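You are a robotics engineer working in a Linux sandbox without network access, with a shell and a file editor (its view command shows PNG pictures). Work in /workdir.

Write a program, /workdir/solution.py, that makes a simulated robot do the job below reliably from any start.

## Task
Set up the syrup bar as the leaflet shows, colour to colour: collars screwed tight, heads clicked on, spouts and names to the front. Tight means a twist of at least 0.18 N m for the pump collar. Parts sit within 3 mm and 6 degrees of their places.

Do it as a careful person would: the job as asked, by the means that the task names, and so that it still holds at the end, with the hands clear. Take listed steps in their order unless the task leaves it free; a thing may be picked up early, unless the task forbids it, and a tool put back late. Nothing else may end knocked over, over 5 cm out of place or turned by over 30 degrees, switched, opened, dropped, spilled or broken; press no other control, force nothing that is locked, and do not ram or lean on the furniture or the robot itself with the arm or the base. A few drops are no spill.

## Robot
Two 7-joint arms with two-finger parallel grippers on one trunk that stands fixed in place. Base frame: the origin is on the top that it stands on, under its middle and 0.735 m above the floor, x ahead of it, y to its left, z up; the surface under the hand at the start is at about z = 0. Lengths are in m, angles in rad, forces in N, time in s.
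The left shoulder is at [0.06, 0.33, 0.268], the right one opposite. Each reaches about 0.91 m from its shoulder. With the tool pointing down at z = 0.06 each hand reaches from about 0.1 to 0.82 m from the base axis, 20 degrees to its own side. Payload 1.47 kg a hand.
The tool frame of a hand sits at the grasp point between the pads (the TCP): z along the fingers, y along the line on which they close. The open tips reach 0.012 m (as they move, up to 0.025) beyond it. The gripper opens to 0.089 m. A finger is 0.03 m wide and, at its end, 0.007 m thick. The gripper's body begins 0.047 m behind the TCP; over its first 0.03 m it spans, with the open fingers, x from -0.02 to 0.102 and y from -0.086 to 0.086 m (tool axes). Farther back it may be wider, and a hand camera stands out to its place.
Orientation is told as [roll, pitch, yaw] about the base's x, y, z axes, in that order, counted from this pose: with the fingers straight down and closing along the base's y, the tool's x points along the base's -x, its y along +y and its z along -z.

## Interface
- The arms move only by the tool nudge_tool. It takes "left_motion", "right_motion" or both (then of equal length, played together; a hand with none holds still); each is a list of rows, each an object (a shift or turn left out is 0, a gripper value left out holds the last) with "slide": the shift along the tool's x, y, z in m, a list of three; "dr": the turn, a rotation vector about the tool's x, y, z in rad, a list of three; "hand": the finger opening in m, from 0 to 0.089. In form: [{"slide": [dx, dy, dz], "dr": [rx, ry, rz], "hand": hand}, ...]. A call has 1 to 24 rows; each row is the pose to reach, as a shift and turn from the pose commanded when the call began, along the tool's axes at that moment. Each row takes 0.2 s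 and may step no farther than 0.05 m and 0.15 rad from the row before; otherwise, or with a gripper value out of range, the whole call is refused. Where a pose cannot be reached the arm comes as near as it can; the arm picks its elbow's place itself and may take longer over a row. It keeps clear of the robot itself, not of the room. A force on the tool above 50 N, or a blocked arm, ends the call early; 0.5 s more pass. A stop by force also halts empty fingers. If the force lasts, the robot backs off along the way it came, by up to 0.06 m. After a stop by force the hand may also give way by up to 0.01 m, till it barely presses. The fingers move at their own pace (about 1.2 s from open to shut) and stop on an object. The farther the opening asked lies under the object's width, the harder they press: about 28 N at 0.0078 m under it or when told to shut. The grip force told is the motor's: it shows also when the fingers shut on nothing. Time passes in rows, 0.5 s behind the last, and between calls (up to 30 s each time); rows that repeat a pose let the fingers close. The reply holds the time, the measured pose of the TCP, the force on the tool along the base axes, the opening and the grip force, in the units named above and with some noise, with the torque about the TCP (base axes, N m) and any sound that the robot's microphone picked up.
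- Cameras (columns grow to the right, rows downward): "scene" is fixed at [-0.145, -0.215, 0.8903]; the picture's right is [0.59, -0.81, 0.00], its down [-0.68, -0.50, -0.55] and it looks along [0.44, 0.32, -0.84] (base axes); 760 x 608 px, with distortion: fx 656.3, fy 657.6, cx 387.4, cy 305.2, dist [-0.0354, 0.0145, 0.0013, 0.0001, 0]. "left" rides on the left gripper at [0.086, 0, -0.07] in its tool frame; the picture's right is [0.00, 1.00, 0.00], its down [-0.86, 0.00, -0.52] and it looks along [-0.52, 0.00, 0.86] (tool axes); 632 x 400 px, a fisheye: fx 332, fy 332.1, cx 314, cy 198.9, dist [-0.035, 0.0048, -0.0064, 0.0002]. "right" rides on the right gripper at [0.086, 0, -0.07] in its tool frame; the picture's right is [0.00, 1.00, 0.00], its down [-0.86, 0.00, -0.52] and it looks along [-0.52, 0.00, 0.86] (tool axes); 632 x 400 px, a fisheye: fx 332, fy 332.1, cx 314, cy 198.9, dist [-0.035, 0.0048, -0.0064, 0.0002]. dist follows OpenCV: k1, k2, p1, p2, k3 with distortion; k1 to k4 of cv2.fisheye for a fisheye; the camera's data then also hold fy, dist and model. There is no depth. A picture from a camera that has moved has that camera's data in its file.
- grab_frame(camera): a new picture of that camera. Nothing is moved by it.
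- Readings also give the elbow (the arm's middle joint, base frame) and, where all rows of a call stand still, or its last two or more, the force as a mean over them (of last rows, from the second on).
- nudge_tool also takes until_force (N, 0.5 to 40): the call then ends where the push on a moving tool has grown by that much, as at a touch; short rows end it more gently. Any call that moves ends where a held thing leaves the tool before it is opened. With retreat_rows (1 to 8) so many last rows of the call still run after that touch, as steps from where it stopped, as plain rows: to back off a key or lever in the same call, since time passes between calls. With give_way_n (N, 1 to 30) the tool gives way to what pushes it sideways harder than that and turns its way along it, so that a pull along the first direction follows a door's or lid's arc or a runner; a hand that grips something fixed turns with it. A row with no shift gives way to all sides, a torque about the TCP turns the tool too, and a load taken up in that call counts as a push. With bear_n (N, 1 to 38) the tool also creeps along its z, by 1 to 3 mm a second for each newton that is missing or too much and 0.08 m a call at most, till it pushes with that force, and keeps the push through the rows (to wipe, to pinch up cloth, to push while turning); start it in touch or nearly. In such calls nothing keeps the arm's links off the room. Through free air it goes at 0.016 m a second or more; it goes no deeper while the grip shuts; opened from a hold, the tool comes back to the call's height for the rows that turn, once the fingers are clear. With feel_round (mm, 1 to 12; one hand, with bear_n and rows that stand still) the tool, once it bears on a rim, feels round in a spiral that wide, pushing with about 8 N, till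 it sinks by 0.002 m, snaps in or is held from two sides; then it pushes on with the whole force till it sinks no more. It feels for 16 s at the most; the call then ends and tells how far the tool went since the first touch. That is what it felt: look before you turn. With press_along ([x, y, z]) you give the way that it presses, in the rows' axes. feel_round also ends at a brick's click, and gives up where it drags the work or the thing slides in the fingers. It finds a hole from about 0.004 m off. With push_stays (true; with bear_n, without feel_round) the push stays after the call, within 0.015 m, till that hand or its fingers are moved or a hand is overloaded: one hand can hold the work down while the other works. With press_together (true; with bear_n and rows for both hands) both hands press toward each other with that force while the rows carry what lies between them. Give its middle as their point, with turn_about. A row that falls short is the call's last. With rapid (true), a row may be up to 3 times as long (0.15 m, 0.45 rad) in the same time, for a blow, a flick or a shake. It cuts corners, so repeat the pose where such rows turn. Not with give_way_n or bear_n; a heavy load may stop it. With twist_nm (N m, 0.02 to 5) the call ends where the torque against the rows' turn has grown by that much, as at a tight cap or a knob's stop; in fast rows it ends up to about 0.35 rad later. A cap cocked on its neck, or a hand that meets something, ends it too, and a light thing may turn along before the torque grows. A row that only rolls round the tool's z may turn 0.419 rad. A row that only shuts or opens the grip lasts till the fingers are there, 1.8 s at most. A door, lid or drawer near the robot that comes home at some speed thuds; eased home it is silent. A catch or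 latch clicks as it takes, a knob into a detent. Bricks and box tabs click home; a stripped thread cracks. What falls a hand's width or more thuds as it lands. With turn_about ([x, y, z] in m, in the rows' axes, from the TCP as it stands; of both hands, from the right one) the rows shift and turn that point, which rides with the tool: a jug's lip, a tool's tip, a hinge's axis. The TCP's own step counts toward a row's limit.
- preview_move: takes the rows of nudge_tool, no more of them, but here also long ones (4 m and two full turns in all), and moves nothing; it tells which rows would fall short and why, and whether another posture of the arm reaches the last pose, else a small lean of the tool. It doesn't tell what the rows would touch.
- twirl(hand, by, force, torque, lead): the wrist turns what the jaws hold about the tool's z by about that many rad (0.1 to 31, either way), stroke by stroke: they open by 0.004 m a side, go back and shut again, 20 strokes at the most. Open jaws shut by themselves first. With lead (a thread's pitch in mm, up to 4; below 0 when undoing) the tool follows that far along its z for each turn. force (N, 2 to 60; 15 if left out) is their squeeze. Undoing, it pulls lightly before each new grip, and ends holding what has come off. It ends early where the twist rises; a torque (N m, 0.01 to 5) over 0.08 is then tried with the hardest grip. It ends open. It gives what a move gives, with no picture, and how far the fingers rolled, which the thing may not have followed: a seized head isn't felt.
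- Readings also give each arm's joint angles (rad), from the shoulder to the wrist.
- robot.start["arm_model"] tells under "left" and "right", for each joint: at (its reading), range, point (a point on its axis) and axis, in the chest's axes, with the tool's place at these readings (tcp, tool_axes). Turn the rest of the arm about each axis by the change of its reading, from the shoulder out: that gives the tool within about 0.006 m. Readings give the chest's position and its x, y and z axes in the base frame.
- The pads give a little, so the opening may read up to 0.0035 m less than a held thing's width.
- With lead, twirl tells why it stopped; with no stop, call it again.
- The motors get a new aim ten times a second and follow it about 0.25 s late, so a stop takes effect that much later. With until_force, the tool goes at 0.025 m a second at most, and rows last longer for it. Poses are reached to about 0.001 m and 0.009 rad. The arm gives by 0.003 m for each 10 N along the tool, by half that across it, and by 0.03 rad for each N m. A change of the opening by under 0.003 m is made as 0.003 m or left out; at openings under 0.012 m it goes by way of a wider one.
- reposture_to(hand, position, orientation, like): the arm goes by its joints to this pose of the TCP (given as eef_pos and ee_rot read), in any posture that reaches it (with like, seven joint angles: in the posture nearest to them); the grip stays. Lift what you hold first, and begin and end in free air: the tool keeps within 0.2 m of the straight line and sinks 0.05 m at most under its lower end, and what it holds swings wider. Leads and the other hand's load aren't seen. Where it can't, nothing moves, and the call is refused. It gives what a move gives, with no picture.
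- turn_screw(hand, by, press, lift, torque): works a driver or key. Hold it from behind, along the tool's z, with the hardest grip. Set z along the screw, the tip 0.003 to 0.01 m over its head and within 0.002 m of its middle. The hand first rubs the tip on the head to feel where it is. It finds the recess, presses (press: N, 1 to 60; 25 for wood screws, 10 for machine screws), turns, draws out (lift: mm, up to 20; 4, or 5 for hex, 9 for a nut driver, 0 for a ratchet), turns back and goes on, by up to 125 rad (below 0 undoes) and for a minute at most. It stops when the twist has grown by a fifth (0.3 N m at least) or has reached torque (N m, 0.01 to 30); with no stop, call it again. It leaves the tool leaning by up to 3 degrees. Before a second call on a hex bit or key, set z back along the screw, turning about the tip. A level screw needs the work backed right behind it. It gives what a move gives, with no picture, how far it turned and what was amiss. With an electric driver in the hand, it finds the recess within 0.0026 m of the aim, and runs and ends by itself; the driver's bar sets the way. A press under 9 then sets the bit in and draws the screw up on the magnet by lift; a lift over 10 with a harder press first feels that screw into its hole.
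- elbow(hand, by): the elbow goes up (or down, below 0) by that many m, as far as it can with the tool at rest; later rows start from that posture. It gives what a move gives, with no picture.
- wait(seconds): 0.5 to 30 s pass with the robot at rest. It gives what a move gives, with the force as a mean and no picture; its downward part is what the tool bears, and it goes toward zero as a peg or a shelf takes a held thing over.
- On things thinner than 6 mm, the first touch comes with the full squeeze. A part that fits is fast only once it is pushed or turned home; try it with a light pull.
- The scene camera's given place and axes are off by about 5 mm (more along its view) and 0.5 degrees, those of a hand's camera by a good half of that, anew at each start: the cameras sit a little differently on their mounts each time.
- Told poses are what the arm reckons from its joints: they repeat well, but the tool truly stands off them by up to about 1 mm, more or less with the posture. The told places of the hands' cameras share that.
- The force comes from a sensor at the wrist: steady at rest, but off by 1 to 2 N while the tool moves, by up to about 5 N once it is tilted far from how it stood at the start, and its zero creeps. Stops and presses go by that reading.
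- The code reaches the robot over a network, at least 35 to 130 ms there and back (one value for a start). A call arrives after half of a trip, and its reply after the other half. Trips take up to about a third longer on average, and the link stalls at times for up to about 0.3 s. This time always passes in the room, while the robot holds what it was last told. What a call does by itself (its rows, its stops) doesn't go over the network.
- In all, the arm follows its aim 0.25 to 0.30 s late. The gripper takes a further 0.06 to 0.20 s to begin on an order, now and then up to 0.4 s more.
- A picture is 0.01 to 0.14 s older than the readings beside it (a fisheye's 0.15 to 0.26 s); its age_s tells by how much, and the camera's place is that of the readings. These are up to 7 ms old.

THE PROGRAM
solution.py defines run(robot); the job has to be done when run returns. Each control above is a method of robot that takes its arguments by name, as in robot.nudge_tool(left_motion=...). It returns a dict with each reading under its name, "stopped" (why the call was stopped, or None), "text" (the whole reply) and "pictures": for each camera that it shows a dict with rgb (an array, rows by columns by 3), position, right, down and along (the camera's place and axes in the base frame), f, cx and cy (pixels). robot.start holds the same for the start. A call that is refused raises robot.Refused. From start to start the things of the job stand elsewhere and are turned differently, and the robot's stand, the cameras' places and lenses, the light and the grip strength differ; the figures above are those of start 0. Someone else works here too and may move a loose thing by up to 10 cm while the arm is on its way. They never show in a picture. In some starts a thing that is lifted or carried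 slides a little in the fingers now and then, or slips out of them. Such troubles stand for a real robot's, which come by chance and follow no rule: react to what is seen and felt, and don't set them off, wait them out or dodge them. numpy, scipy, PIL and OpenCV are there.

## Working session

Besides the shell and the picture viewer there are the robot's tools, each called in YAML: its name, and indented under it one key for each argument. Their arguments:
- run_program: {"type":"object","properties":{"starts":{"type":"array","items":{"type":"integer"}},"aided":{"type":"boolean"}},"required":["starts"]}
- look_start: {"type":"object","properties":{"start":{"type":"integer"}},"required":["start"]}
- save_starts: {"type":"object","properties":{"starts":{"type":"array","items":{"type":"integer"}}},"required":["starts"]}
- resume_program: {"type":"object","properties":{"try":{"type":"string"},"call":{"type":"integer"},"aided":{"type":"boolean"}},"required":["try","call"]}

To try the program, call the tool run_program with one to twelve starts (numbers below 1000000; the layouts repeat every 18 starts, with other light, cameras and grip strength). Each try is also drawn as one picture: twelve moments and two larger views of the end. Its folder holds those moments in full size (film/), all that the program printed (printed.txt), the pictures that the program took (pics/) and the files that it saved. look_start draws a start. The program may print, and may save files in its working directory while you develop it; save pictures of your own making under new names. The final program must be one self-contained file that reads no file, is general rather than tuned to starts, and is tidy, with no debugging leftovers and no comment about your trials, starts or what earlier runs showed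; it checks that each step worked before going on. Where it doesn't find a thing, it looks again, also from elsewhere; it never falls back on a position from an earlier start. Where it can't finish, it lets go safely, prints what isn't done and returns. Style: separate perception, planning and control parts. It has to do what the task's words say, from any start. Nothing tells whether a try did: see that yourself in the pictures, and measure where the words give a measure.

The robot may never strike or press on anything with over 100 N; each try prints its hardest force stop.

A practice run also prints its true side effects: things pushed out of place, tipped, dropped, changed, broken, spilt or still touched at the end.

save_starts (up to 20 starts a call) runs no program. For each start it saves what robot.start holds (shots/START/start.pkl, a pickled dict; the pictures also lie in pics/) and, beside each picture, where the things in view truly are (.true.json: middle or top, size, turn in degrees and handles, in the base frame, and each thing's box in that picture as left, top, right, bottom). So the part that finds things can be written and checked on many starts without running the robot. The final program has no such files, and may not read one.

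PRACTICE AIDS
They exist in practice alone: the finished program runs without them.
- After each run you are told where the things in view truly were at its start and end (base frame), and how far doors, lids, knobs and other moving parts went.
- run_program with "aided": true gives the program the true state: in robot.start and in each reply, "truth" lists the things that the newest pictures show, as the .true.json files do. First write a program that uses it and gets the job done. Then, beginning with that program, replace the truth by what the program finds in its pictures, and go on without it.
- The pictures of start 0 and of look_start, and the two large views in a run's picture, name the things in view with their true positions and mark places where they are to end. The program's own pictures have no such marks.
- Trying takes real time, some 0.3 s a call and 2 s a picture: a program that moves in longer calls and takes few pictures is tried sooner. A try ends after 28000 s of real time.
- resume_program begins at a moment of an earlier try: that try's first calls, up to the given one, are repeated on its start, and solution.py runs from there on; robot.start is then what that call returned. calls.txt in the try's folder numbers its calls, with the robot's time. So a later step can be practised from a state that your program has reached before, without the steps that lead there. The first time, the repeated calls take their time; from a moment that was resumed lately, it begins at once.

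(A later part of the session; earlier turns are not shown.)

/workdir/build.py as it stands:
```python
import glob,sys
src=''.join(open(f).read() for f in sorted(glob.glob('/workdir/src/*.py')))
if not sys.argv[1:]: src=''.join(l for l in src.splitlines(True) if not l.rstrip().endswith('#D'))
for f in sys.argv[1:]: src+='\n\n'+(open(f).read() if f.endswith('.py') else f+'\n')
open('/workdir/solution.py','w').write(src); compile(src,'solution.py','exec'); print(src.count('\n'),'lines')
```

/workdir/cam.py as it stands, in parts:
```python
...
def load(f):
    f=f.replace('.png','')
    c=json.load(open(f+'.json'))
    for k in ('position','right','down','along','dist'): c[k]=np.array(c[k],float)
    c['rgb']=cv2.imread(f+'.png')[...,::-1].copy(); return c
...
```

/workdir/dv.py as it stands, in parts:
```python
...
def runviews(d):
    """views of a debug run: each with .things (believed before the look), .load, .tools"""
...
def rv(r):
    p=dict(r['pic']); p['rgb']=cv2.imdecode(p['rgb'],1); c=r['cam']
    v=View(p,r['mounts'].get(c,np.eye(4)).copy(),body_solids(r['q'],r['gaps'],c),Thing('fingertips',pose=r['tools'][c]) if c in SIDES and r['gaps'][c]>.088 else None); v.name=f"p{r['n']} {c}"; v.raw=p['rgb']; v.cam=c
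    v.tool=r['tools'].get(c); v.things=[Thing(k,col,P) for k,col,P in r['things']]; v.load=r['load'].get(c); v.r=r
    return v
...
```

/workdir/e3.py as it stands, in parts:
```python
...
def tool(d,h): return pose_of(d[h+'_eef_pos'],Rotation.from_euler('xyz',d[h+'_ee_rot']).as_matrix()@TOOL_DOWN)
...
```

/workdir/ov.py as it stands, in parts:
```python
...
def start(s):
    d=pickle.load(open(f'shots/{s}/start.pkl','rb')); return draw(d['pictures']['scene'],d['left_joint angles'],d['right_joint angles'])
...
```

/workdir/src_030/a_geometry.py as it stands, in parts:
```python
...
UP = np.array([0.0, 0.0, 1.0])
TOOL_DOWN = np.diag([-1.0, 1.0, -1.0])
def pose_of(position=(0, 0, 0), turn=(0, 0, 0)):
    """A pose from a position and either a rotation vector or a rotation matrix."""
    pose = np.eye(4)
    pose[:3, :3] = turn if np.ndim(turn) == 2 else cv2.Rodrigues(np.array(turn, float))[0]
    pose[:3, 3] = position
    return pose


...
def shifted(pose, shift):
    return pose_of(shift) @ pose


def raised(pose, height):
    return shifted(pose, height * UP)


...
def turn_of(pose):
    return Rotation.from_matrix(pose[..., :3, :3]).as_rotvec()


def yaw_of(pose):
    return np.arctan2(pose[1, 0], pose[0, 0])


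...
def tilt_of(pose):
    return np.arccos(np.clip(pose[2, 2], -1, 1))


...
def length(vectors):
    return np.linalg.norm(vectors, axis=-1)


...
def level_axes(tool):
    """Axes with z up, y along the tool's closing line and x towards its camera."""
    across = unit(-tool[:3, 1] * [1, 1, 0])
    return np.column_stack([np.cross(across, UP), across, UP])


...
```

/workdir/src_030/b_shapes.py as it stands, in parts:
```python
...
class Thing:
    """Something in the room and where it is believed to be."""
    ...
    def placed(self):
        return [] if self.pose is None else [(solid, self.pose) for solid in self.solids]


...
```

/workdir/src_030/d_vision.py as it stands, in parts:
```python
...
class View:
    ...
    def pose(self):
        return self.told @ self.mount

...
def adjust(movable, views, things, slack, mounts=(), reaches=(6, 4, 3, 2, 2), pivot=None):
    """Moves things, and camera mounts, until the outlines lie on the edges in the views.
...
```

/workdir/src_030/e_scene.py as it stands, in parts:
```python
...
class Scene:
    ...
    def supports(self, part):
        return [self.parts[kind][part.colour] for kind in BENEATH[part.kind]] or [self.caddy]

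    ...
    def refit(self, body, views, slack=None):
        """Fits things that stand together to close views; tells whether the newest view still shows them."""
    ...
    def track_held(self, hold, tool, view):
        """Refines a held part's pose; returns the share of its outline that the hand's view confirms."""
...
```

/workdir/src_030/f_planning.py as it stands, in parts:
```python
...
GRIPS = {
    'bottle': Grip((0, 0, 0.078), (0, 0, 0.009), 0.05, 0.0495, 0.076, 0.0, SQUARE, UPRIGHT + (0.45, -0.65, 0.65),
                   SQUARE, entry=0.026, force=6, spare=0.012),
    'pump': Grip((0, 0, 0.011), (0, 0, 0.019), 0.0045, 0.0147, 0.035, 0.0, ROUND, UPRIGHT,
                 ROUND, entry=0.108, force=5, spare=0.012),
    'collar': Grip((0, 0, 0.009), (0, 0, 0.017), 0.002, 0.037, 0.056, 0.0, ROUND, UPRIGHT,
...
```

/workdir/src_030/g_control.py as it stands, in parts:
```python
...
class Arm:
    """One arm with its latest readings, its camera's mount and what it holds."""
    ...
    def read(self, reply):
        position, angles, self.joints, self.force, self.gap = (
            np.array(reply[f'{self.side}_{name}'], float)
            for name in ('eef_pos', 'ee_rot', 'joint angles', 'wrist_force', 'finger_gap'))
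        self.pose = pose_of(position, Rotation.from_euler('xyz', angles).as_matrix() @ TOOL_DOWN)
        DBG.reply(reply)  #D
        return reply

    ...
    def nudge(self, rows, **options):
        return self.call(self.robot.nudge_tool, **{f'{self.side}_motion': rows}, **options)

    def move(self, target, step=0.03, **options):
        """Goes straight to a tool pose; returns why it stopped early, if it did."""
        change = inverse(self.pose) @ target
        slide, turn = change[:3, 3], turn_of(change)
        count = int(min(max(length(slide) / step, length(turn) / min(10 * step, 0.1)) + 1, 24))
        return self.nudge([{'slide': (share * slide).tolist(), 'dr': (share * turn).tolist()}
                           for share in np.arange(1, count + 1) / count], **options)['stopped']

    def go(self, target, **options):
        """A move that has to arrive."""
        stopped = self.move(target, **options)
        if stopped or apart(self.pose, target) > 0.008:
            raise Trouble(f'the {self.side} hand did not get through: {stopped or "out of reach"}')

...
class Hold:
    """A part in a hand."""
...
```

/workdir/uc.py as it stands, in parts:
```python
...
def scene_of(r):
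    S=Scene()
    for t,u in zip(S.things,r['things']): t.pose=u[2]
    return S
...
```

View /workdir/v/a.png

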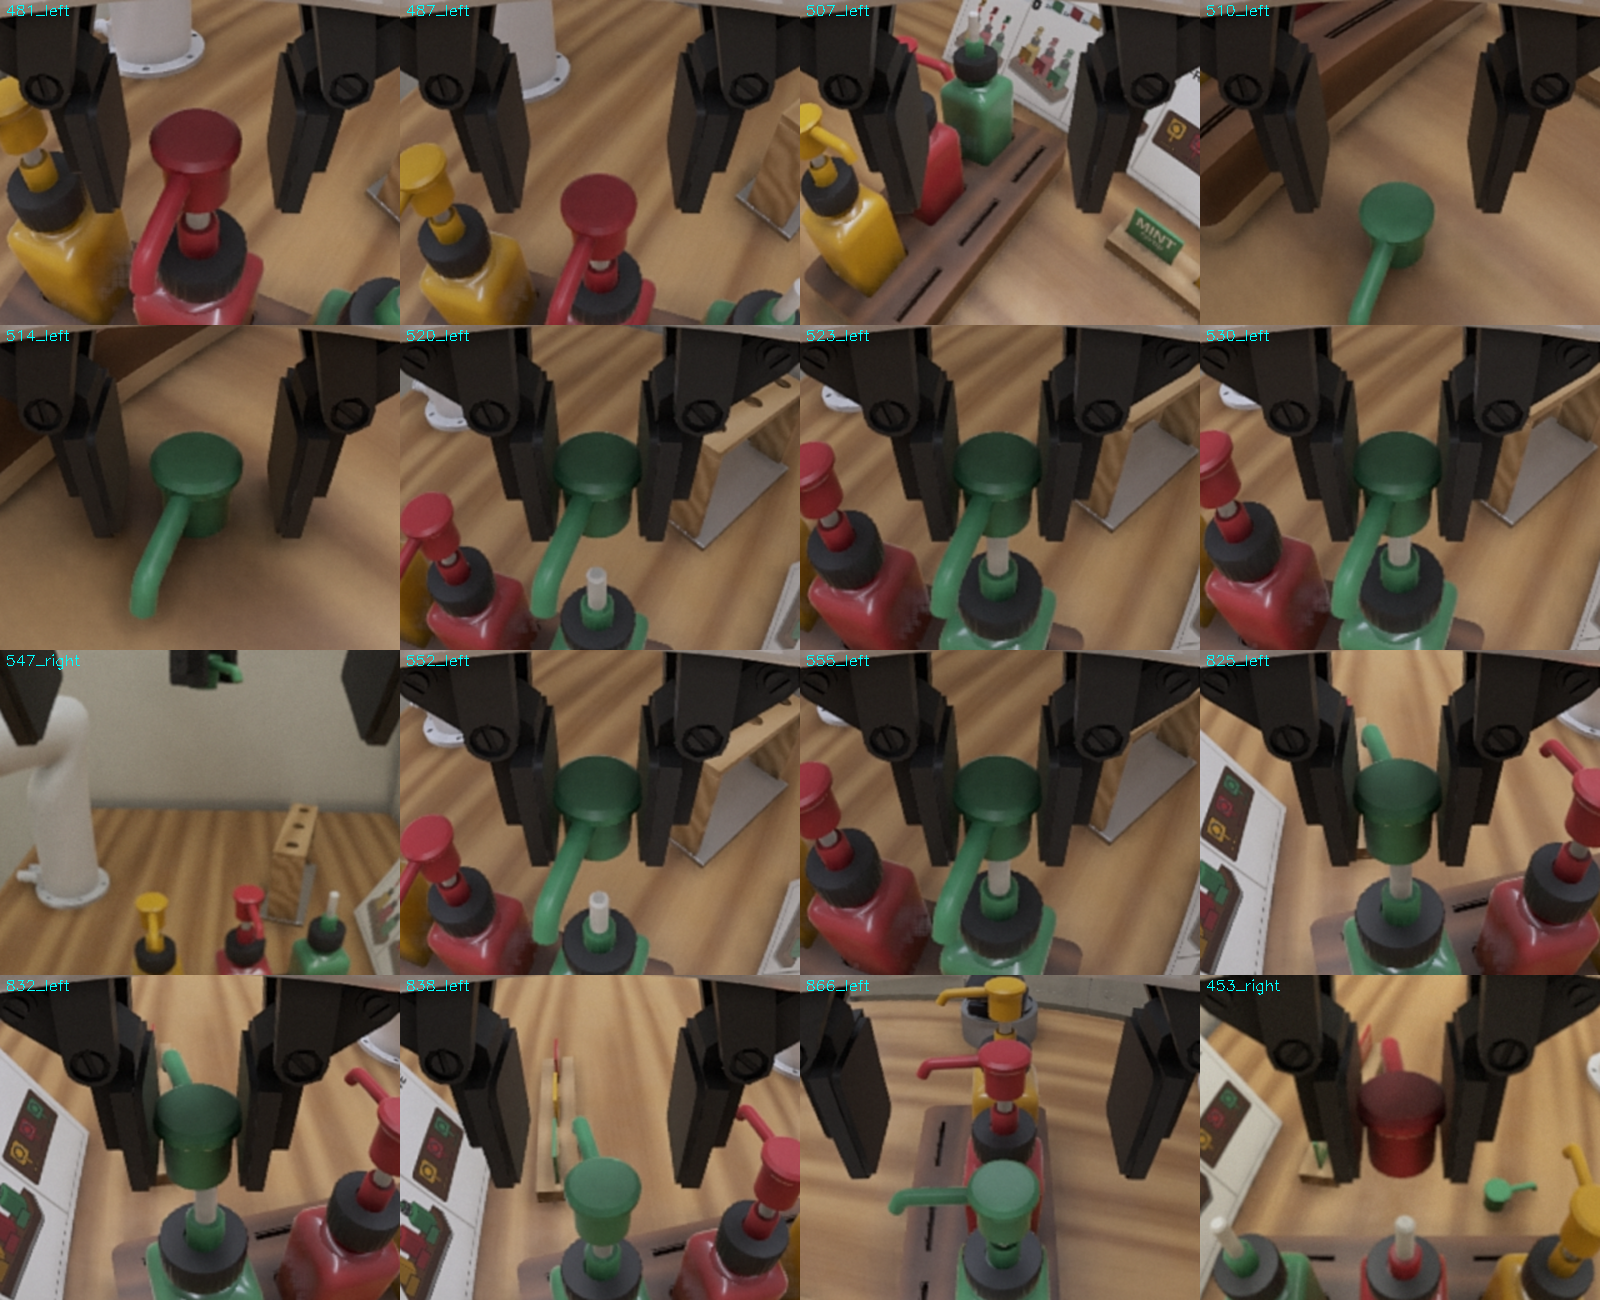

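```bash
cd /workdir && cat > e23.py <<'EOF'
def run(robot):
    arm=Arm(robot,SIDE); P=arm.pose.copy()
    def tr():
        r=robot.grab_frame(camera=SIDE)
        return [(o['name'],o['centre'],o['foot_top_z'],o['tilt']) for o in r['truth'] if o['name'].startswith(COL) and ('pump' in o['name'])]
    print('start',(P[:3,3]*1000).round(1),arm.force,arm.gap,np.degrees(tilt_of(P)),robot.start['text'][-600:],tr())
    top=raised(P,.014); arm.go(top,step=.005)
    for dx,dy in [(0,0),(2,0),(-2,0),(0,2),(0,-2),(4,0),(-4,0),(0,4),(0,-4)]:
        a=shifted(top,(dx/1000,dy/1000,0)); arm.go(a,step=.002)
        s=arm.move(raised(a,-.032),step=.0015,until_force=11)
        print(dx,dy,((arm.pose-P)[:3,3]*1000).round(1),arm.force,bool(s),tr()[1:])
        arm.go(raised(arm.pose,top[2,3]-arm.pose[2,3]),step=.01)
EOF
python3 build.py dbg.py e23.py "SIDE='left';COL='green'"
```

```text
2432 lines
```

resume_program:
  try: "030_start211"
  call: 511
  aided: true

```text
start 211: the program ran to its end; ended at 1095 s after 38 calls; force stops 0; side effects: syrup head2 is still touched; picture: runs/031_start211/film.png
truly, at the start (base frame, m): syrup caddy middle [0.32, 0.038, 0.02], turned 9.0 degrees; yellow syrup bottle middle [0.173, 0.236, 0.061], turned 159.0 degrees; yellow syrup pump middle [0.401, 0.267, 0.088], turned -110.0 degrees; yellow name card middle [0.419, -0.199, 0.028], turned -91.0 degrees; red syrup bottle middle [0.558, 0.338, 0.061], turned 87.0 degrees; red syrup pump middle [0.443, 0.384, 0.088], turned -110.0 degrees; red name card middle [0.417, -0.279, 0.028], turned -91.0 degrees; green syrup bottle middle [0.37, 0.178, 0.061], turned 133.0 degrees; green syrup pump middle [0.422, 0.325, 0.088], turned -110.0 degrees; green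 name card middle [0.421, -0.119, 0.028], turned -91.0 degrees; pump collar middle [0.123, 0.013, 0.009], turned -95.0 degrees; yellow pump head middle [0.348, -0.262, 0.012], turned -106.0 degrees; pump collar middle [0.183, -0.165, 0.009], turned -128.0 degrees; red pump head middle [0.352, -0.099, 0.012], turned -94.0 degrees; pump collar middle [0.201, -0.293, 0.009], turned -131.0 degrees; green pump head middle [0.239, -0.096, 0.012], turned -65.0 degrees
truly, at the end (base frame, m): syrup caddy middle [0.32, 0.038, 0.02], turned 9.0 degrees; yellow syrup bottle middle [0.238, 0.044, 0.075], turned -170.0 degrees; yellow syrup pump middle [0.238, 0.044, 0.104], turned -158.0 degrees; yellow name card middle [0.419, -0.199, 0.028], turned -91.0 degrees; red syrup bottle middle [0.318, 0.056, 0.075], turned -83.0 degrees; red syrup pump middle [0.317, 0.056, 0.104], turned -98.0 degrees; red name card middle [0.417, -0.279, 0.028], turned -91.0 degrees; green syrup bottle middle [0.397, 0.068, 0.075], turned 99.0 degrees; green syrup pump middle [0.397, 0.069, 0.104], turned -100.0 degrees; green name card middle [0.421, -0.119, 0.028], turned -91.0 degrees; pump collar middle [0.397, 0.068, 0.132], turned -155.0 degrees; yellow pump head middle [0.241, 0.028, 0.18], turned 9.0 degrees; pump collar middle [0.318, 0.056, 0.132], turned -102.0 degrees; red pump head middle [0.319, 0.04, 0.18], turned 8.0 degrees; pump collar middle [0.238, 0.044, 0.132], turned -167.0 degrees; green pump head middle [0.399, 0.05, 0.196], turned 16.0 degrees
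start [398.   64.8 203.9] [-0.5  0.9  5.3] 0.0255 177.70530734490424 1, 0.565]
right_eef_pos: [0.2796, -0.1099, 0.3805]
right_ee_rot: [-0.001, -0.6, 1.573]
right_wrist_force: [-0.5, 0.0, 0.3]
right_mean force: [-0.43, -0.07, 0.27]
right_ft_torque: [-0.02, -0.07, -0.06]
right_finger_gap: 0.0888
right_grip_force: 0.1
right_joint angles: [0.361, -0.846, 0.019, 2.44, 0.585, 1.344, 1.871]
right_elbow: [-0.1132, -0.3939, 0.5011]
left joints allow a turn about the tool's z of: [2.618, -3.491]
the left tool went since the first touch: [0.0002, -0.0025, -0.0012]
chest position: [-0.0, 0.0001, 0.2681]
chest axes: [[1.0, 0.0, 0.0001], [0.0, 1.0, 0.0], [-0.0001, 0.0, 1.0]] [('green syrup pump', [0.397, 0.066, 0.104], [0.028, 0.181], 1), ('green pump head', [0.4, 0.049, 0.188], [0.174, 0.202], 4)]
0 0 [ 0.7 -0.7  1.2] [0.2 0.3 0. ] True [('green pump head', [0.4, 0.05, 0.186], [0.166, 0.206], 15)]
2 0 [ 2.4 -2.3 -1.4] [ 0.4 -0.2  0.6] True [('green pump head', [0.4, 0.051, 0.182], [0.156, 0.207], 29)]
-2 0 [-1.1 -0.1  5.6] [ 0.2  0.3 -0.1] True [('green pump head', [0.397, 0.054, 0.189], [0.163, 0.214], 29)]
0 2 [0.6 1.5 5.7] [-0.1  0.  -0.5] True [('green pump head', [0.398, 0.055, 0.188], [0.162, 0.215], 30)]
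0 -2 [ 1.4 -2.7  3.7] [ 0.  -0.4  0.6] True [('green pump head', [0.399, 0.052, 0.187], [0.16, 0.213], 31)]
4 0 [ 5.  -0.6  3.8] [ 0.1 -0.4  0.5] True [('green pump head', [0.403, 0.054, 0.186], [0.159, 0.213], 32)]
-4 0 [-3.4 -0.8  5.2] [-0.3  0.1 -0.5] True [('green pump head', [0.394, 0.054, 0.187], [0.159, 0.215], 35)]
0 4 [-0.2  3.5 -3.4] [-0.5  0.2  0. ] True [('green pump head', [0.397, 0.059, 0.179], [0.151, 0.207], 35)]
0 -4 [ 2.1 -5.9  2.3] [ 0.  -0.2  0. ] True [('green pump head', [0.399, 0.049, 0.184], [0.156, 0.213], 36)]
```

```bash
cd /workdir && grep -h " down .* head" runs/02[38]*/log.txt | awk '{print $4}' | sort -n | tr '\n' ' '; echo; cat > e23.py <<'EOF'
def run(robot):
    arm=Arm(robot,SIDE); top=arm.pose.copy(); P=raised(top,-.017)
    def tr():
        r=robot.grab_frame(camera=SIDE)
        return [(o['centre'],o['foot_top_z'],o['tilt'],o['yaw']) for o in r['truth'] if o['name'].startswith(COL) and ('pump' in o['name'])]
    print('start',(P[:3,3]*1000).round(1),arm.force,arm.gap,np.degrees(turn_of(P@pose_of(turn=TOOL_DOWN))),P[:3,2],tr())
    for dx,dy,f in [(0,0,3),(0,1,3),(0,-1,3),(1,0,3),(-1,0,3),(0,2,3),(0,-2,3),(0,0,11),(0,0,20)]:
        a=shifted(top,(dx/1000,dy/1000,0)); arm.go(a,step=.002)
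        s=arm.move(raised(a,-.029),step=.0015,until_force=f)
        print(dx,dy,f,((arm.pose-P)[:3,3]*1000).round(1),arm.force,bool(s),tr())
        arm.go(raised(arm.pose,top[2,3]-arm.pose[2,3]),step=.01)
EOF
python3 build.py dbg.py e23.py "SIDE='left';COL='green'"
```

```text
5.1 5.3 5.5 5.5 5.6 5.8 5.8 5.9 5.9 5.9 5.9 6.0 6.0 6.0 6.0 6.0 6.0 6.1 6.1 6.1 6.1 6.2 6.2 6.2 6.2 6.2 6.3 6.3 6.3 6.3 6.3 6.3 6.4 6.4 6.4 6.5 6.5 6.5 6.5 6.6 6.6 6.7 6.7 6.7 6.8 6.8 6.8 6.9 6.9 6.9 6.9 7.1 7.5 7.6 7.6 7.7 7.8 7.8 7.9 7.9 8.0 8.0 8.1 8.1 8.1 8.2 8.4 8.5 8.6 8.9 9.0 9.0 9.1 9.2 9.3 9.3 9.3 9.4 9.4 9.5 9.6 9.7 9.8 9.8 10.0 10.2 10.3 10.4 10.4 10.6 10.7 10.8 10.8 10.9 11.0 11.1 11.2 11.7 13.9 
2431 lines
```

resume_program:
  try: "030_start211"
  call: 509
  aided: true

```text
start 211: the program ran to its end; ended at 1058 s after 37 calls; force stops 0; side effects: syrup head2 is still touched; picture: runs/032_start211/film.png
truly, at the start (base frame, m): syrup caddy middle [0.32, 0.038, 0.02], turned 9.0 degrees; yellow syrup bottle middle [0.173, 0.236, 0.061], turned 159.0 degrees; yellow syrup pump middle [0.401, 0.267, 0.088], turned -110.0 degrees; yellow name card middle [0.419, -0.199, 0.028], turned -91.0 degrees; red syrup bottle middle [0.558, 0.338, 0.061], turned 87.0 degrees; red syrup pump middle [0.443, 0.384, 0.088], turned -110.0 degrees; red name card middle [0.417, -0.279, 0.028], turned -91.0 degrees; green syrup bottle middle [0.37, 0.178, 0.061], turned 133.0 degrees; green syrup pump middle [0.422, 0.325, 0.088], turned -110.0 degrees; green name card middle [0.421, -0.119, 0.028], turned -91.0 degrees; pump collar middle [0.123, 0.013, 0.009], turned -95.0 degrees; yellow pump head middle [0.348, -0.262, 0.012], turned -106.0 degrees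; pump collar middle [0.183, -0.165, 0.009], turned -128.0 degrees; red pump head middle [0.352, -0.099, 0.012], turned -94.0 degrees; pump collar middle [0.201, -0.293, 0.009], turned -131.0 degrees; green pump head middle [0.239, -0.096, 0.012], turned -65.0 degrees
truly, at the end (base frame, m): syrup caddy middle [0.32, 0.038, 0.02], turned 9.0 degrees; yellow syrup bottle middle [0.238, 0.044, 0.075], turned -170.0 degrees; yellow syrup pump middle [0.238, 0.044, 0.104], turned -158.0 degrees; yellow name card middle [0.419, -0.199, 0.028], turned -91.0 degrees; red syrup bottle middle [0.318, 0.056, 0.075], turned -83.0 degrees; red syrup pump middle [0.317, 0.056, 0.104], turned -98.0 degrees; red name card middle [0.417, -0.279, 0.028], turned -91.0 degrees; green syrup bottle middle [0.397, 0.068, 0.085], turned 99.0 degrees; green syrup pump middle [0.397, 0.068, 0.114], turned -100.0 degrees; green name card middle [0.421, -0.119, 0.028], turned -91.0 degrees; pump collar middle [0.397, 0.068, 0.142], turned -155.0 degrees; yellow pump head middle [0.241, 0.028, 0.18], turned 9.0 degrees; pump collar middle [0.318, 0.056, 0.132], turned -102.0 degrees; red pump head middle [0.319, 0.04, 0.18], turned 8.0 degrees; pump collar middle [0.238, 0.044, 0.132], turned -168.0 degrees; green pump head middle [0.401, 0.05, 0.193], turned 10.0 degrees
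start [398.1  67.4 194.8] [ 0.   0.  -0.6] 0.0255 [ -2.21779185   0.97161285 116.41595524] [ 0.02005012 -0.0291112  -0.99937507] [([0.397, 0.068, 0.104], [0.028, 0.18], 0, -100.0), ([0.401, 0.051, 0.196], [0.184, 0.208], 0, 9.0)]
0 0 3 [-0.2  0.1 11.5] [-0.3  0.3  0. ] True [([0.397, 0.068, 0.104], [0.028, 0.18], 0, -100.0), ([0.401, 0.051, 0.19], [0.178, 0.203], 1, 9.0)]
0 1 3 [ 0.1  0.8 11.3] [-0.4  0.1  0.1] True [([0.397, 0.068, 0.104], [0.028, 0.18], 0, -100.0), ([0.401, 0.052, 0.19], [0.178, 0.202], 1, 9.0)]
0 -1 3 [ 0.2 -1.2 12.2] [-0.6  0.3 -0.1] True [([0.397, 0.068, 0.104], [0.028, 0.18], 0, -100.0), ([0.401, 0.05, 0.191], [0.179, 0.203], 1, 9.0)]
1 0 3 [ 1.1  0.5 12.5] [-0.3  0.2  0. ] True [([0.397, 0.068, 0.104], [0.028, 0.18], 0, -100.0), ([0.402, 0.051, 0.191], [0.179, 0.204], 1, 9.0)]
-1 0 3 [-0.6 -0.5 11.1] [-0.2  0.3  0. ] True [([0.397, 0.068, 0.104], [0.028, 0.18], 0, -100.0), ([0.4, 0.051, 0.19], [0.178, 0.202], 1, 9.0)]
0 2 3 [ 0.4  2.5 12.3] [-0.4 -0.2  0. ] True [([0.397, 0.068, 0.104], [0.028, 0.18], 0, -100.0), ([0.401, 0.054, 0.191], [0.179, 0.204], 1, 9.0)]
0 -2 3 [-0.3 -1.8 12.5] [-0.4  0.3 -0.3] True [([0.397, 0.068, 0.104], [0.028, 0.18], 0, -100.0), ([0.401, 0.049, 0.192], [0.179, 0.204], 1, 9.0)]
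0 0 11 [ 0.7 -0.1 11.3] [-0.7  0.5  0.8] True [([0.398, 0.067, 0.104], [0.028, 0.18], 0, -100.0), ([0.402, 0.051, 0.19], [0.177, 0.203], 1, 9.0)]
0 0 20 [ 2.4 -3.2  6.9] [-0.7  0.3  0.5] True [([0.398, 0.068, 0.104], [0.028, 0.18], 0, -100.0), ([0.402, 0.05, 0.183], [0.164, 0.202], 14, 10.0)]
```

```bash
cd /workdir && cat > x.py <<'EOF'
from uc import *
out=[]
for d in sorted(glob.glob('runs/02[38]*')):
    L=open(d+'/log.txt').read().split('\n'); todo=[]
    for i,l in enumerate(L):
        m=re.match(r' *\d+ p(\d+) +over (\w+) head (\w) \[(.*?)\]',l)
        if m:
            dn=next(x for x in L[i+1:] if ' down ' in x)
            todo.append((int(m[1]),m[2],np.array(m[4].split(),float)/1000,float(dn.split()[3])))
    R={r['n']:r for r in runviews(d[5:])}
    for n,col,over,depth in todo:
        k=n
        while R[k-1]['load'] and R[k-1]['cam']==R[n]['cam'] and length((R[k-1]['tools'][R[n]['cam']]-R[n]['tools'][R[n]['cam']])[:2,3])<.02: k-=1
        out.append((d[5:],n,col,over,depth,R[k],R[n],R[n+1]))
pickle.dump(out,open('heads.pkl','wb')); print(len(out))
EOF
python3 x.py; for s in runs/030*; do awk -v s=$s 'BEGIN{p=0} {d=$2-p; p=$2; if($4=="nudge_tool" && d>16.5) n++} END{print s,n+0}' $s/calls.txt; done
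```

```text
99
runs/030_start200 3
runs/030_start201 1
runs/030_start202 0
runs/030_start203 1
runs/030_start204 3
runs/030_start205 6
runs/030_start206 1
runs/030_start207 1
runs/030_start208 2
runs/030_start209 3
runs/030_start210 2
runs/030_start211 23
```

```bash
cd /workdir && python3 build.py && cat > hd.py <<'EOF'
from uc import *
rows=[]
for run,n,col,over,depth,r0,r1,r2 in pickle.load(open('heads.pkl','rb')):
    S=scene_of(r1); v0,v1=rv(r0),rv(r1); head=S.parts['head'][col]; sup=S.supports(head); pump=sup[0]
    if v1.load is None: continue
    hold=Hold(head,GRIPS['head'],v1.load[2]); T=v1.tool
    v0.robot_solids=v0.robot_solids+Thing('head',col,v0.tool@hold.in_hand).placed()
    S.track_held(hold,T,v1); S.refit(sup,[v0,v1]); base=[t.pose for t in sup]; A=level_axes(T)
    To=pose_of(over,T[:3,:3]); f=lambda p:(p@A*1000)
    H=(To@hold.in_hand)[:3,3]; e0=f(H-pump.pose[:3,3])[:2]; alt=[]
    def reset():
        for t,p in zip(sup,base): t.pose=p
    for body,V in (([pump],[v1]),(sup[:2],[v1]),([pump],[v0,v1]),([pump],[v0])):
        adjust(body,V,S.things,(.003,.003,0,0,0,0),reaches=(4,3,2,2),pivot=pose_of(pump.pose[:3,3])); alt.append(f(base[0][:3,3]-pump.pose[:3,3])[:2]); reset()
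    v1=rv(r1); h=Thing('head',col,T@hold.in_hand); p0=h.pose[:3,3].copy()
    adjust([h],[v1],S.things,(.003,.003,0,0,0,.05),reaches=(4,3,2,2)); dh=f(h.pose[:3,3]-p0)[:2]
    rows.append((run,n,col,depth,e0,alt,dh,np.degrees(yaw_of(hold.in_hand))))
    print(run,n,col[:3],depth,'e0',e0.round(1),'pump',*[a.round(1) for a in alt],'head',dh.round(1),round(rows[-1][-1]))
pickle.dump(rows,open('hd.pkl','wb'))
EOF
python3 hd.py | sed 's/  */ /g; s/_start/_/'
```

```text
2298 lines
023_121 111 yel 6.6 e0 [-0.3 -0.2] pump [ 0.6 -0.3] [ 0.1 -0.1] [ 0.6 -0.3] [-0.3 -0.3] head [-0. -0.] 90
023_121 118 red 6.2 e0 [ 0. -0.1] pump [ 0.2 -0. ] [ 0.2 -0.1] [-0.3 0.1] [-0.8 0. ] head [-0.1 -0. ] 89
023_121 125 gre 7.8 e0 [0.3 0.1] pump [0.1 0.1] [0. 0.2] [0.3 0.1] [0.5 0.1] head [ 0.1 -0. ] -72
023_151 106 red 6.7 e0 [-0.6 0.2] pump [0.6 0.1] [0.2 0.1] [ 0.4 -0. ] [-0. -0.1] head [-0. 0.] 108
023_151 113 yel 6.3 e0 [ 0.2 -0.1] pump [0.5 0.6] [0.3 0.2] [0.1 0.6] [-0.6 0.6] head [-0.1 -0. ] 90
023_151 120 gre 6.1 e0 [-0.1 -0.2] pump [ 0.2 -0. ] [ 0.1 -0. ] [ 0.1 -0.1] [-0.1 -0.2] head [ 0. -0.] 105
023_162 91 gre 6.3 e0 [-0.4 0.1] pump [0.4 0.1] [0.3 0. ] [ 0.2 -0.1] [-0.3 -0.3] head [-0.1 0. ] 91
023_162 98 red 8.5 e0 [-0.3 0.3] pump [0.4 0.1] [0.2 0. ] [0.3 0.3] [0.1 0.4] head [-0.1 0. ] -108
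023_162 105 yel 6.2 e0 [0. 0.1] pump [ 0.7 -0.2] [ 0.2 -0.1] [ 0.7 -0.1] [-0.1 -0. ] head [0. 0.1] 91
023_165 92 red 6.5 e0 [-0.4 0.1] pump [0.3 0.2] [-0.2 0.2] [0.3 0.2] [0.2 0.2] head [ 0. -0.] 72
023_165 103 yel 6.4 e0 [0.1 0.1] pump [0.5 0.4] [0.3 0.2] [0.2 0.5] [-0.6 0.6] head [-0.1 -0. ] 71
023_165 114 gre 9.0 e0 [0. 0.3] pump [0.4 0.5] [0. 0.3] [0.5 0.4] [-0.6 0.3] head [-0. -0.] 71
023_165 115 gre 8.1 e0 [-0.7 0.6] pump [0.4 0.5] [-0.1 0.4] [0.5 0.4] [-0.6 0.3] head [-0. -0.] 71
023_168 93 red 5.8 e0 [-0.2 1.1] pump [0.3 0.3] [-0.3 0.3] [0.2 0.2] [-0.2 0.2] head [0. 0.1] 69
023_168 104 gre 6.8 e0 [ 0.3 -0.2] pump [0.5 0.3] [0.2 0.2] [ 0.2 -0. ] [-0. -0.1] head [-0.1 -0.1] 73
023_168 111 yel 8.1 e0 [0.6 0.4] pump [0.8 0.5] [-0. 0.2] [0.8 0.4] [0.3 0.4] head [0. 0.] 69
023_169 81 red 5.3 e0 [ 0.2 -0.4] pump [-0. 0.1] [-0. 0.1] [-0.1 -0.1] [-0.2 -0.3] head [ 0. -0.1] 90
023_169 88 gre 6.2 e0 [0.1 0.2] pump [ 1.1 -0. ] [ 0.4 -0. ] [ 0.7 -0. ] [0.5 0. ] head [-0.2 0.1] 91
023_169 95 yel 6.3 e0 [ 0.2 -0.1] pump [0.5 0.1] [0.3 0.1] [0.5 0.1] [-0.2 0.1] head [-0. -0.] 91
023_170 98 yel 9.3 e0 [-0.3 0.5] pump [ 1. -0.2] [ 0.8 -0.1] [ 0.9 -0.1] [ 0.2 -0.1] head [-0. 0.] 109
023_170 99 yel 9.4 e0 [ 0. -0.6] pump [ 1.1 -0. ] [0.7 0. ] [ 1. -0.1] [ 0.2 -0.1] head [-0.1 -0. ] 108
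023_170 100 yel 11.7 e0 [1.1 0.4] pump [ 0.8 -0. ] [0.4 0.1] [ 0.8 -0.1] [ 0.1 -0.3] head [ 0. -0.] 107
023_170 101 yel 9.8 e0 [-1. -0.4] pump [ 0.6 -0. ] [0.4 0. ] [ 0.6 -0. ] [ 0.1 -0.1] head [-0.2 0. ] 108
023_170 106 yel 9.0 e0 [ 0.2 -0.2] pump [ 0.8 -0.3] [ 0.4 -0.2] [ 0.6 -0.2] [0.2 0. ] head [0. 0.] 108
023_170 107 yel 8.9 e0 [-0.1 -0.1] pump [ 0.7 -0. ] [0.5 0. ] [ 0.6 -0.1] [ 0.2 -0.1] head [-0. -0.] 108
023_170 108 yel 11.2 e0 [ 0.6 -0.2] pump [ 0.8 -0.1] [ 0.4 -0. ] [ 0.7 -0.1] [ 0.2 -0.1] head [-0. 0.] 108
023_170 109 yel 9.1 e0 [-0.1 -0.2] pump [0.7 0.1] [0.5 0.2] [ 0.6 -0.1] [ 0.1 -0.2] head [-0.1 -0.1] 107
023_170 110 yel 9.8 e0 [1.2 0.3] pump [ 0.7 -0. ] [0.2 0.2] [ 0.5 -0.2] [ 0.3 -0.1] head [-0.1 0. ] 107
023_170 111 yel 10.3 e0 [-0.3 -1.4] pump [0.6 0.1] [0.3 0.1] [ 0.5 -0. ] [ 0.2 -0.2] head [-0.2 0. ] 107
023_170 112 yel 10.2 e0 [ 1.8 -0.1] pump [ 0.9 -0. ] [0.3 0.1] [ 0.6 -0.1] [ 0.2 -0.2] head [-0.2 -0. ] 106
023_170 113 yel 13.9 e0 [-1.7 -0.5] pump [0.5 0.1] [0.2 0.2] [ 0.5 -0.1] [ 0.2 -0.1] head [-0.2 -0.1] 105
023_170 119 yel 8.1 e0 [ 0.2 -0.7] pump [0.7 0. ] [0.5 0. ] [ 0.5 -0.1] [ 0.1 -0. ] head [ 0. -0.1] 107
023_170 126 red 6.0 e0 [0. 0.6] pump [-0.1 -0.2] [-0. -0.1] [-0.1 -0.2] [-0.2 -0.2] head [-0. -0.] -72
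023_170 137 gre 6.2 e0 [0. 0.] pump [1. 0.3] [0.2 0.3] [0.5 0.2] [-0.4 -0. ] head [-0.2 0. ] 72
023_174 87 yel 10.8 e0 [0. 0.5] pump [ 0.9 -0. ] [0.1 0. ] [0.9 0. ] [-0.3 0.2] head [-0. -0.] 71
023_174 88 yel 11.1 e0 [0. 0.] pump [ 0.7 -0. ] [-0.1 -0. ] [0.7 0. ] [-0.2 0.2] head [-0. 0.] 72
023_174 89 yel 10.9 e0 [ 0.5 -0.1] pump [0.9 0.2] [0.1 0.1] [0.8 0.1] [-0.2 0.1] head [-0.1 -0. ] 72
023_174 90 yel 7.9 e0 [-0.9 0.1] pump [0.8 0.2] [-0. 0.1] [0.7 0.1] [-0.2 0.1] head [-0.5 0. ] 73
023_174 97 red 5.9 e0 [ 0.2 -0.1] pump [0.7 0.4] [0.4 0.3] [0.2 0.5] [-0.4 0.7] head [-0.1 0. ] 72
023_174 108 gre 5.6 e0 [0.1 0.3] pump [ 0.2 -0. ] [ 0.2 -0.1] [0.3 0. ] [0.1 0.1] head [0. 0.] 73
023_176 91 yel 6.1 e0 [1. 0.2] pump [-0.5 0.4] [-0.1 0.1] [-0.6 0.4] [-0.8 1.2] head [0.1 0. ] -90
023_176 98 red 5.5 e0 [-0.3 -0.1] pump [ 0.1 -0. ] [ 0. -0.1] [0.1 0. ] [-0. 0.1] head [ 0. -0.] 105
023_176 105 gre 6.4 e0 [-0.4 0.2] pump [-0. -0.2] [ 0. -0.1] [-0.2 -0.2] [-0.9 -0.2] head [ 0.1 -0. ] -72
023_177 111 red 6.3 e0 [ 0.3 -1. ] pump [0.2 0.2] [0.1 0.1] [0.2 0.3] [-0.1 0.3] head [ 0.1 -0. ] 73
023_177 126 gre 6.9 e0 [-0.2 -0.1] pump [-0.1 0. ] [0.1 0.1] [-0.2 -0. ] [-0.7 -0.1] head [-0. 0.] 73
023_177 133 yel 9.2 e0 [0.2 0. ] pump [0.6 0.7] [-0.1 0. ] [0.1 0.7] [-0.8 0.8] head [0. 0.] 72
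023_177 134 yel 8.0 e0 [-0.3 -0.5] pump [0.2 0.6] [-0. 0.1] [0.1 0.7] [-0.8 0.7] head [ 0. -0.] 72
023_179 89 gre 6.7 e0 [ 0.4 -0.1] pump [ 0.3 -0.1] [ 0.1 -0.1] [ 0.2 -0.1] [ 0.1 -0.2] head [-0. -0.] 108
023_179 100 red 6.8 e0 [ 0. -0.4] pump [ 0.4 -0.1] [0.2 0. ] [ 0.3 -0.2] [ 0.2 -0.3] head [-0.1 -0. ] 89
023_179 107 yel 6.9 e0 [ 0.8 -0.4] pump [ 0.3 -0.5] [ 0.2 -0.4] [ 0.1 -0.5] [-0.8 -0.5] head [-0. 0.] 108
028_180 93 gre 6.1 e0 [0.4 0.5] pump [ 0.3 -0.1] [ 0.1 -0. ] [ 0.2 -0.2] [ 0.1 -0.2] head [ 0. -0.] 91
028_180 100 red 6.9 e0 [-0.5 -0.2] pump [0.5 0.3] [-0. 0.3] [0.2 0. ] [ 0. -0.] head [-0. -0.1] -108
028_180 107 yel 6.1 e0 [0.4 0.3] pump [0.2 0.1] [-0.1 0.1] [0.1 0.2] [-0.8 0.1] head [-0. 0.1] 91
028_181 89 red 8.0 e0 [ 0.2 -0.1] pump [0.6 0.6] [0.2 0.4] [0.5 0.5] [0.3 0.5] head [-0.1 -0. ] 71
028_181 96 gre 6.0 e0 [-0.4 -0.2] pump [ 0.6 -0.2] [-0.1 -0.3] [ 0.5 -0.2] [-0.4 -0.1] head [-0. 0.] 109
028_181 103 yel 6.5 e0 [ 0.1 -0.3] pump [0.1 0.4] [0.1 0.2] [0.1 0.4] [-0.7 0.4] head [0. 0.] 72
028_182 77 red 7.1 e0 [0.5 0. ] pump [ 0.6 -0.1] [-0. -0.1] [ 0.6 -0. ] [0.4 0.1] head [-0. 0.] 72
028_182 84 yel 6.8 e0 [0.9 0.1] pump [ 0. -0.2] [ 0. -0.1] [-0.4 -0.1] [-0.8 -0.1] head [-0.1 -0. ] -72
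028_182 91 gre 6.9 e0 [-0. 0.1] pump [0.7 0.7] [-0. 0.3] [0.6 0.6] [0.5 0.6] head [ 0. -0.] 73
028_184 89 red 7.6 e0 [-0.5 -0.3] pump [0.1 0.7] [0.1 0.5] [-0. 0.6] [-0.3 0.5] head [-0.1 -0. ] 71
028_184 96 gre 5.9 e0 [ 0.4 -0.3] pump [ 0.2 -0. ] [ 0.1 -0.1] [ 0.1 -0.1] [-0.2 -0.2] head [-0.1 0. ] 108
028_184 103 yel 6.0 e0 [0.7 0.5] pump [0.1 0.3] [0.2 0.1] [0.1 0.3] [-1.1 0.4] head [-0.1 0. ] 73
028_185 78 red 7.7 e0 [ 0. -0.6] pump [0.1 0.1] [ 0.1 -0.1] [-0.1 0.1] [-0.6 0.2] head [-0.1 0. ] 108
028_185 85 gre 8.4 e0 [0.1 0.5] pump [0.1 0.2] [0.1 0.2] [0.1 0.3] [-0.3 0.4] head [-0. 0.1] 89
028_185 92 yel 9.3 e0 [-0.1 0.6] pump [0.3 0.4] [ 0.3 -0. ] [0.1 0.4] [-0.7 0.2] head [-0.1 0.1] 90
028_185 93 yel 10.0 e0 [ 0.8 -0.1] pump [ 0.5 -0. ] [ 0.6 -0. ] [-0. 0.4] [-0.8 0.3] head [-0.2 -0. ] 90
028_185 94 yel 10.4 e0 [0.9 0.3] pump [0.7 0.4] [0.3 0.1] [0.1 0.3] [-0.7 0.2] head [-0. -0.] 90
028_185 95 yel 7.6 e0 [-1.1 0.5] pump [0.5 0.4] [0.2 0.1] [0.2 0.3] [-0.6 0.2] head [-0. -0.] 90
028_187 123 red 9.5 e0 [0.2 0.1] pump [0.4 0.1] [0.4 0.1] [ 0.3 -0.1] [-0.1 -0.2] head [-0. -0.] 90
028_187 124 red 10.4 e0 [-0.3 0. ] pump [0.5 0.1] [0.4 0. ] [ 0.4 -0. ] [ 0. -0.1] head [-0.2 -0. ] 91
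028_187 125 red 8.2 e0 [0.9 0. ] pump [ 0.4 -0.1] [ 0.3 -0.1] [ 0.3 -0.1] [ 0. -0.] head [ 0. -0.] 90
028_187 132 gre 6.6 e0 [-0.5 0.3] pump [ 0.6 -0.1] [ 0.4 -0.1] [ 0.5 -0. ] [0.3 0.1] head [-0.1 0.1] 89
028_187 139 yel 6.4 e0 [-0.1 0.3] pump [ 0.9 -0.1] [ 0.7 -0.1] [0.7 0.1] [0. 0.1] head [-0.1 -0. ] 91
028_188 93 yel 7.5 e0 [ 0.1 -0.4] pump [0.4 0.1] [0.3 0. ] [0.3 0.1] [-0.5 0.2] head [-0.2 0. ] 109
028_188 117 gre 6.7 e0 [-0.2 -0.3] pump [ 0.4 -0. ] [0.1 0. ] [0.2 0.1] [-0.2 0.3] head [-0.1 0. ] 74
028_188 124 red 9.4 e0 [0.2 0.3] pump [ 0.5 -0. ] [0.3 0. ] [ 0.4 -0. ] [ 0.1 -0. ] head [-0.1 0. ] 108
028_188 125 red 10.6 e0 [-0.3 -0.7] pump [ 0.3 -0. ] [ 0.2 -0. ] [ 0.3 -0. ] [0.2 0. ] head [0. 0.] 108
028_188 126 red 11.0 e0 [1.1 0.3] pump [ 0.2 -0. ] [ 0.1 -0. ] [ 0.3 -0. ] [0.2 0. ] head [0. 0.] 108
028_188 127 red 9.3 e0 [-0.7 -0. ] pump [0.3 0. ] [0.2 0. ] [ 0.3 -0. ] [ 0.3 -0.1] head [-0. -0.] 108
028_188 132 red 10.7 e0 [-0.3 0.2] pump [0.3 0.1] [0.3 0.1] [0.3 0. ] [-0.6 0. ] head [-0.1 -0. ] 108
028_188 133 red 10.8 e0 [-0.1 0. ] pump [0.2 0.1] [0.2 0.1] [0.3 0.1] [ 0.2 -0. ] head [0. 0.1] 108
028_188 134 red 9.7 e0 [1.3 0.2] pump [0.2 0.1] [0.1 0.1] [0.2 0.1] [-0.5 0. ] head [ 0. -0.] 108
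028_188 135 red 9.6 e0 [-1.1 -0. ] pump [0.3 0.1] [0.2 0.1] [0.2 0. ] [-0.4 -0. ] head [-0.1 -0. ] 108
028_188 136 red 7.9 e0 [-0. 1.3] pump [0.2 0.2] [0.1 0.2] [0.1 0.1] [ 0.2 -0.2] head [ 0. -0.] 108
028_190 77 red 6.0 e0 [ 0.6 -0.2] pump [ 0.2 -0. ] [ 0.2 -0.1] [ 0.1 -0.1] [-0.3 -0.1] head [-0. -0.] 109
028_190 84 yel 6.2 e0 [ 0.6 -0.4] pump [0.3 0.3] [0.1 0.1] [0.3 0.3] [-0.7 0.5] head [ 0. -0.1] -107
028_190 91 gre 5.9 e0 [-0.3 -0.1] pump [ 0.4 -0.4] [ 0.3 -0.3] [ 0.4 -0.4] [ 0.4 -0.4] head [ 0. -0.] 109
028_191 88 red 5.5 e0 [-0.6 0.4] pump [-0. -0.1] [-0. -0.1] [-0.1 -0. ] [-0.2 0. ] head [-0.1 0. ] 108
028_191 95 gre 7.8 e0 [0.7 0.1] pump [ 0.2 -0.1] [ 0.1 -0.1] [ 0.2 -0.1] [-0.1 -0.1] head [ 0. -0.] 108
028_191 102 yel 5.8 e0 [-0.2 0.1] pump [-0.2 -0.5] [-0.1 -0.2] [-2.5 -1.4] [-1.6 0. ] head [ 0. -0.] -89
028_193 119 yel 6.3 e0 [ 0.3 -0.3] pump [0.3 0.1] [0.2 0. ] [0.1 0. ] [-0.5 0.1] head [ 0.1 -0. ] -71
028_193 126 red 6.5 e0 [ 0.2 -0. ] pump [ 0.5 -0.2] [ 0. -0.1] [ 0.4 -0.1] [-0.4 -0. ] head [0. 0.] 91
028_193 133 gre 8.6 e0 [0.2 0.3] pump [ 0.8 -0.4] [ 0.7 -0.1] [ 0.9 -0.4] [ 0.7 -0.4] head [-0. -0.] -72
028_194 92 yel 5.9 e0 [0.5 0.4] pump [ 1.1 -0.4] [-0.2 -0.2] [ 0.1 -0.4] [-0.8 0.7] head [-0. 0.] -90
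028_194 99 red 6.0 e0 [-0.5 -0. ] pump [ 0.1 -0.1] [ 0. -0.1] [ 0.1 -0.1] [ 0.1 -0. ] head [0. 0.] 109
028_194 106 gre 5.1 e0 [-0.3 -0.3] pump [ 0.2 -0.1] [ 0. -0.2] [-0.3 -0.1] [-1.2 -0.2] head [-0.1 0. ] -72
028_197 101 gre 6.5 e0 [-0.6 0.4] pump [0.1 0.1] [ 0.1 -0.1] [0.1 0.2] [0. 0.2] head [0. 0.] 108
028_197 108 yel 6.0 e0 [-0. 0.3] pump [ 0.1 -0.4] [ 0.1 -0.3] [-0.4 -0.4] [-0.7 -0.3] head [-0. -0.] 107
028_197 119 red 6.3 e0 [0.6 0.1] pump [0.8 0.3] [0.1 0.1] [0.6 0.3] [0.1 0.3] head [0. 0.] 91
```

```bash
cd /workdir && cat > e23.py <<'EOF'
def run(robot):
    arm=Arm(robot,SIDE); top=arm.pose.copy(); P=raised(top,-.017)
    def tr():
        r=robot.grab_frame(camera=SIDE)
        return [(o['centre'],o['tilt'],o['yaw']) for o in r['truth'] if o['name'].startswith(COL) and ('pump' in o['name'])]
    for dx,dy,f,amp in [(0,0,4,.14),(0,0,4,.14),(-1.5,1.2,4,.14),(0,1,4,.14),(1,0,4,.14),(0,-1,4,.14),(-3,2.4,4,.14),(-3,0,4,.14),(0,3,4,.14),(0,0,8,.14),(0,0,2,.14),(1,-1,4,.14),(2,-2,4,.14)]:
        a=shifted(top,(dx/1000,dy/1000,0)); arm.go(a,step=.002)
        s=arm.move(raised(a,-.024),step=.0015,until_force=3); z0=((arm.pose-P)[:3,3]*1000).round(1)
        down=-UP@arm.pose[:3,:3]
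        r=arm.nudge([{'dr':(amp*k*down).tolist()} for k in (.5,1,.5,0,-.5,-1,-.5,0)*2+(0,0)],bear_n=f,press_along=down.tolist())
        print(dx,dy,f,z0,'->',((arm.pose-P)[:3,3]*1000).round(1),arm.force,r['stopped'],tr())
        arm.go(raised(arm.pose,top[2,3]-arm.pose[2,3]),step=.01)
EOF
python3 build.py dbg.py e23.py "SIDE='left';COL='green'"
```

```text
2432 lines
```

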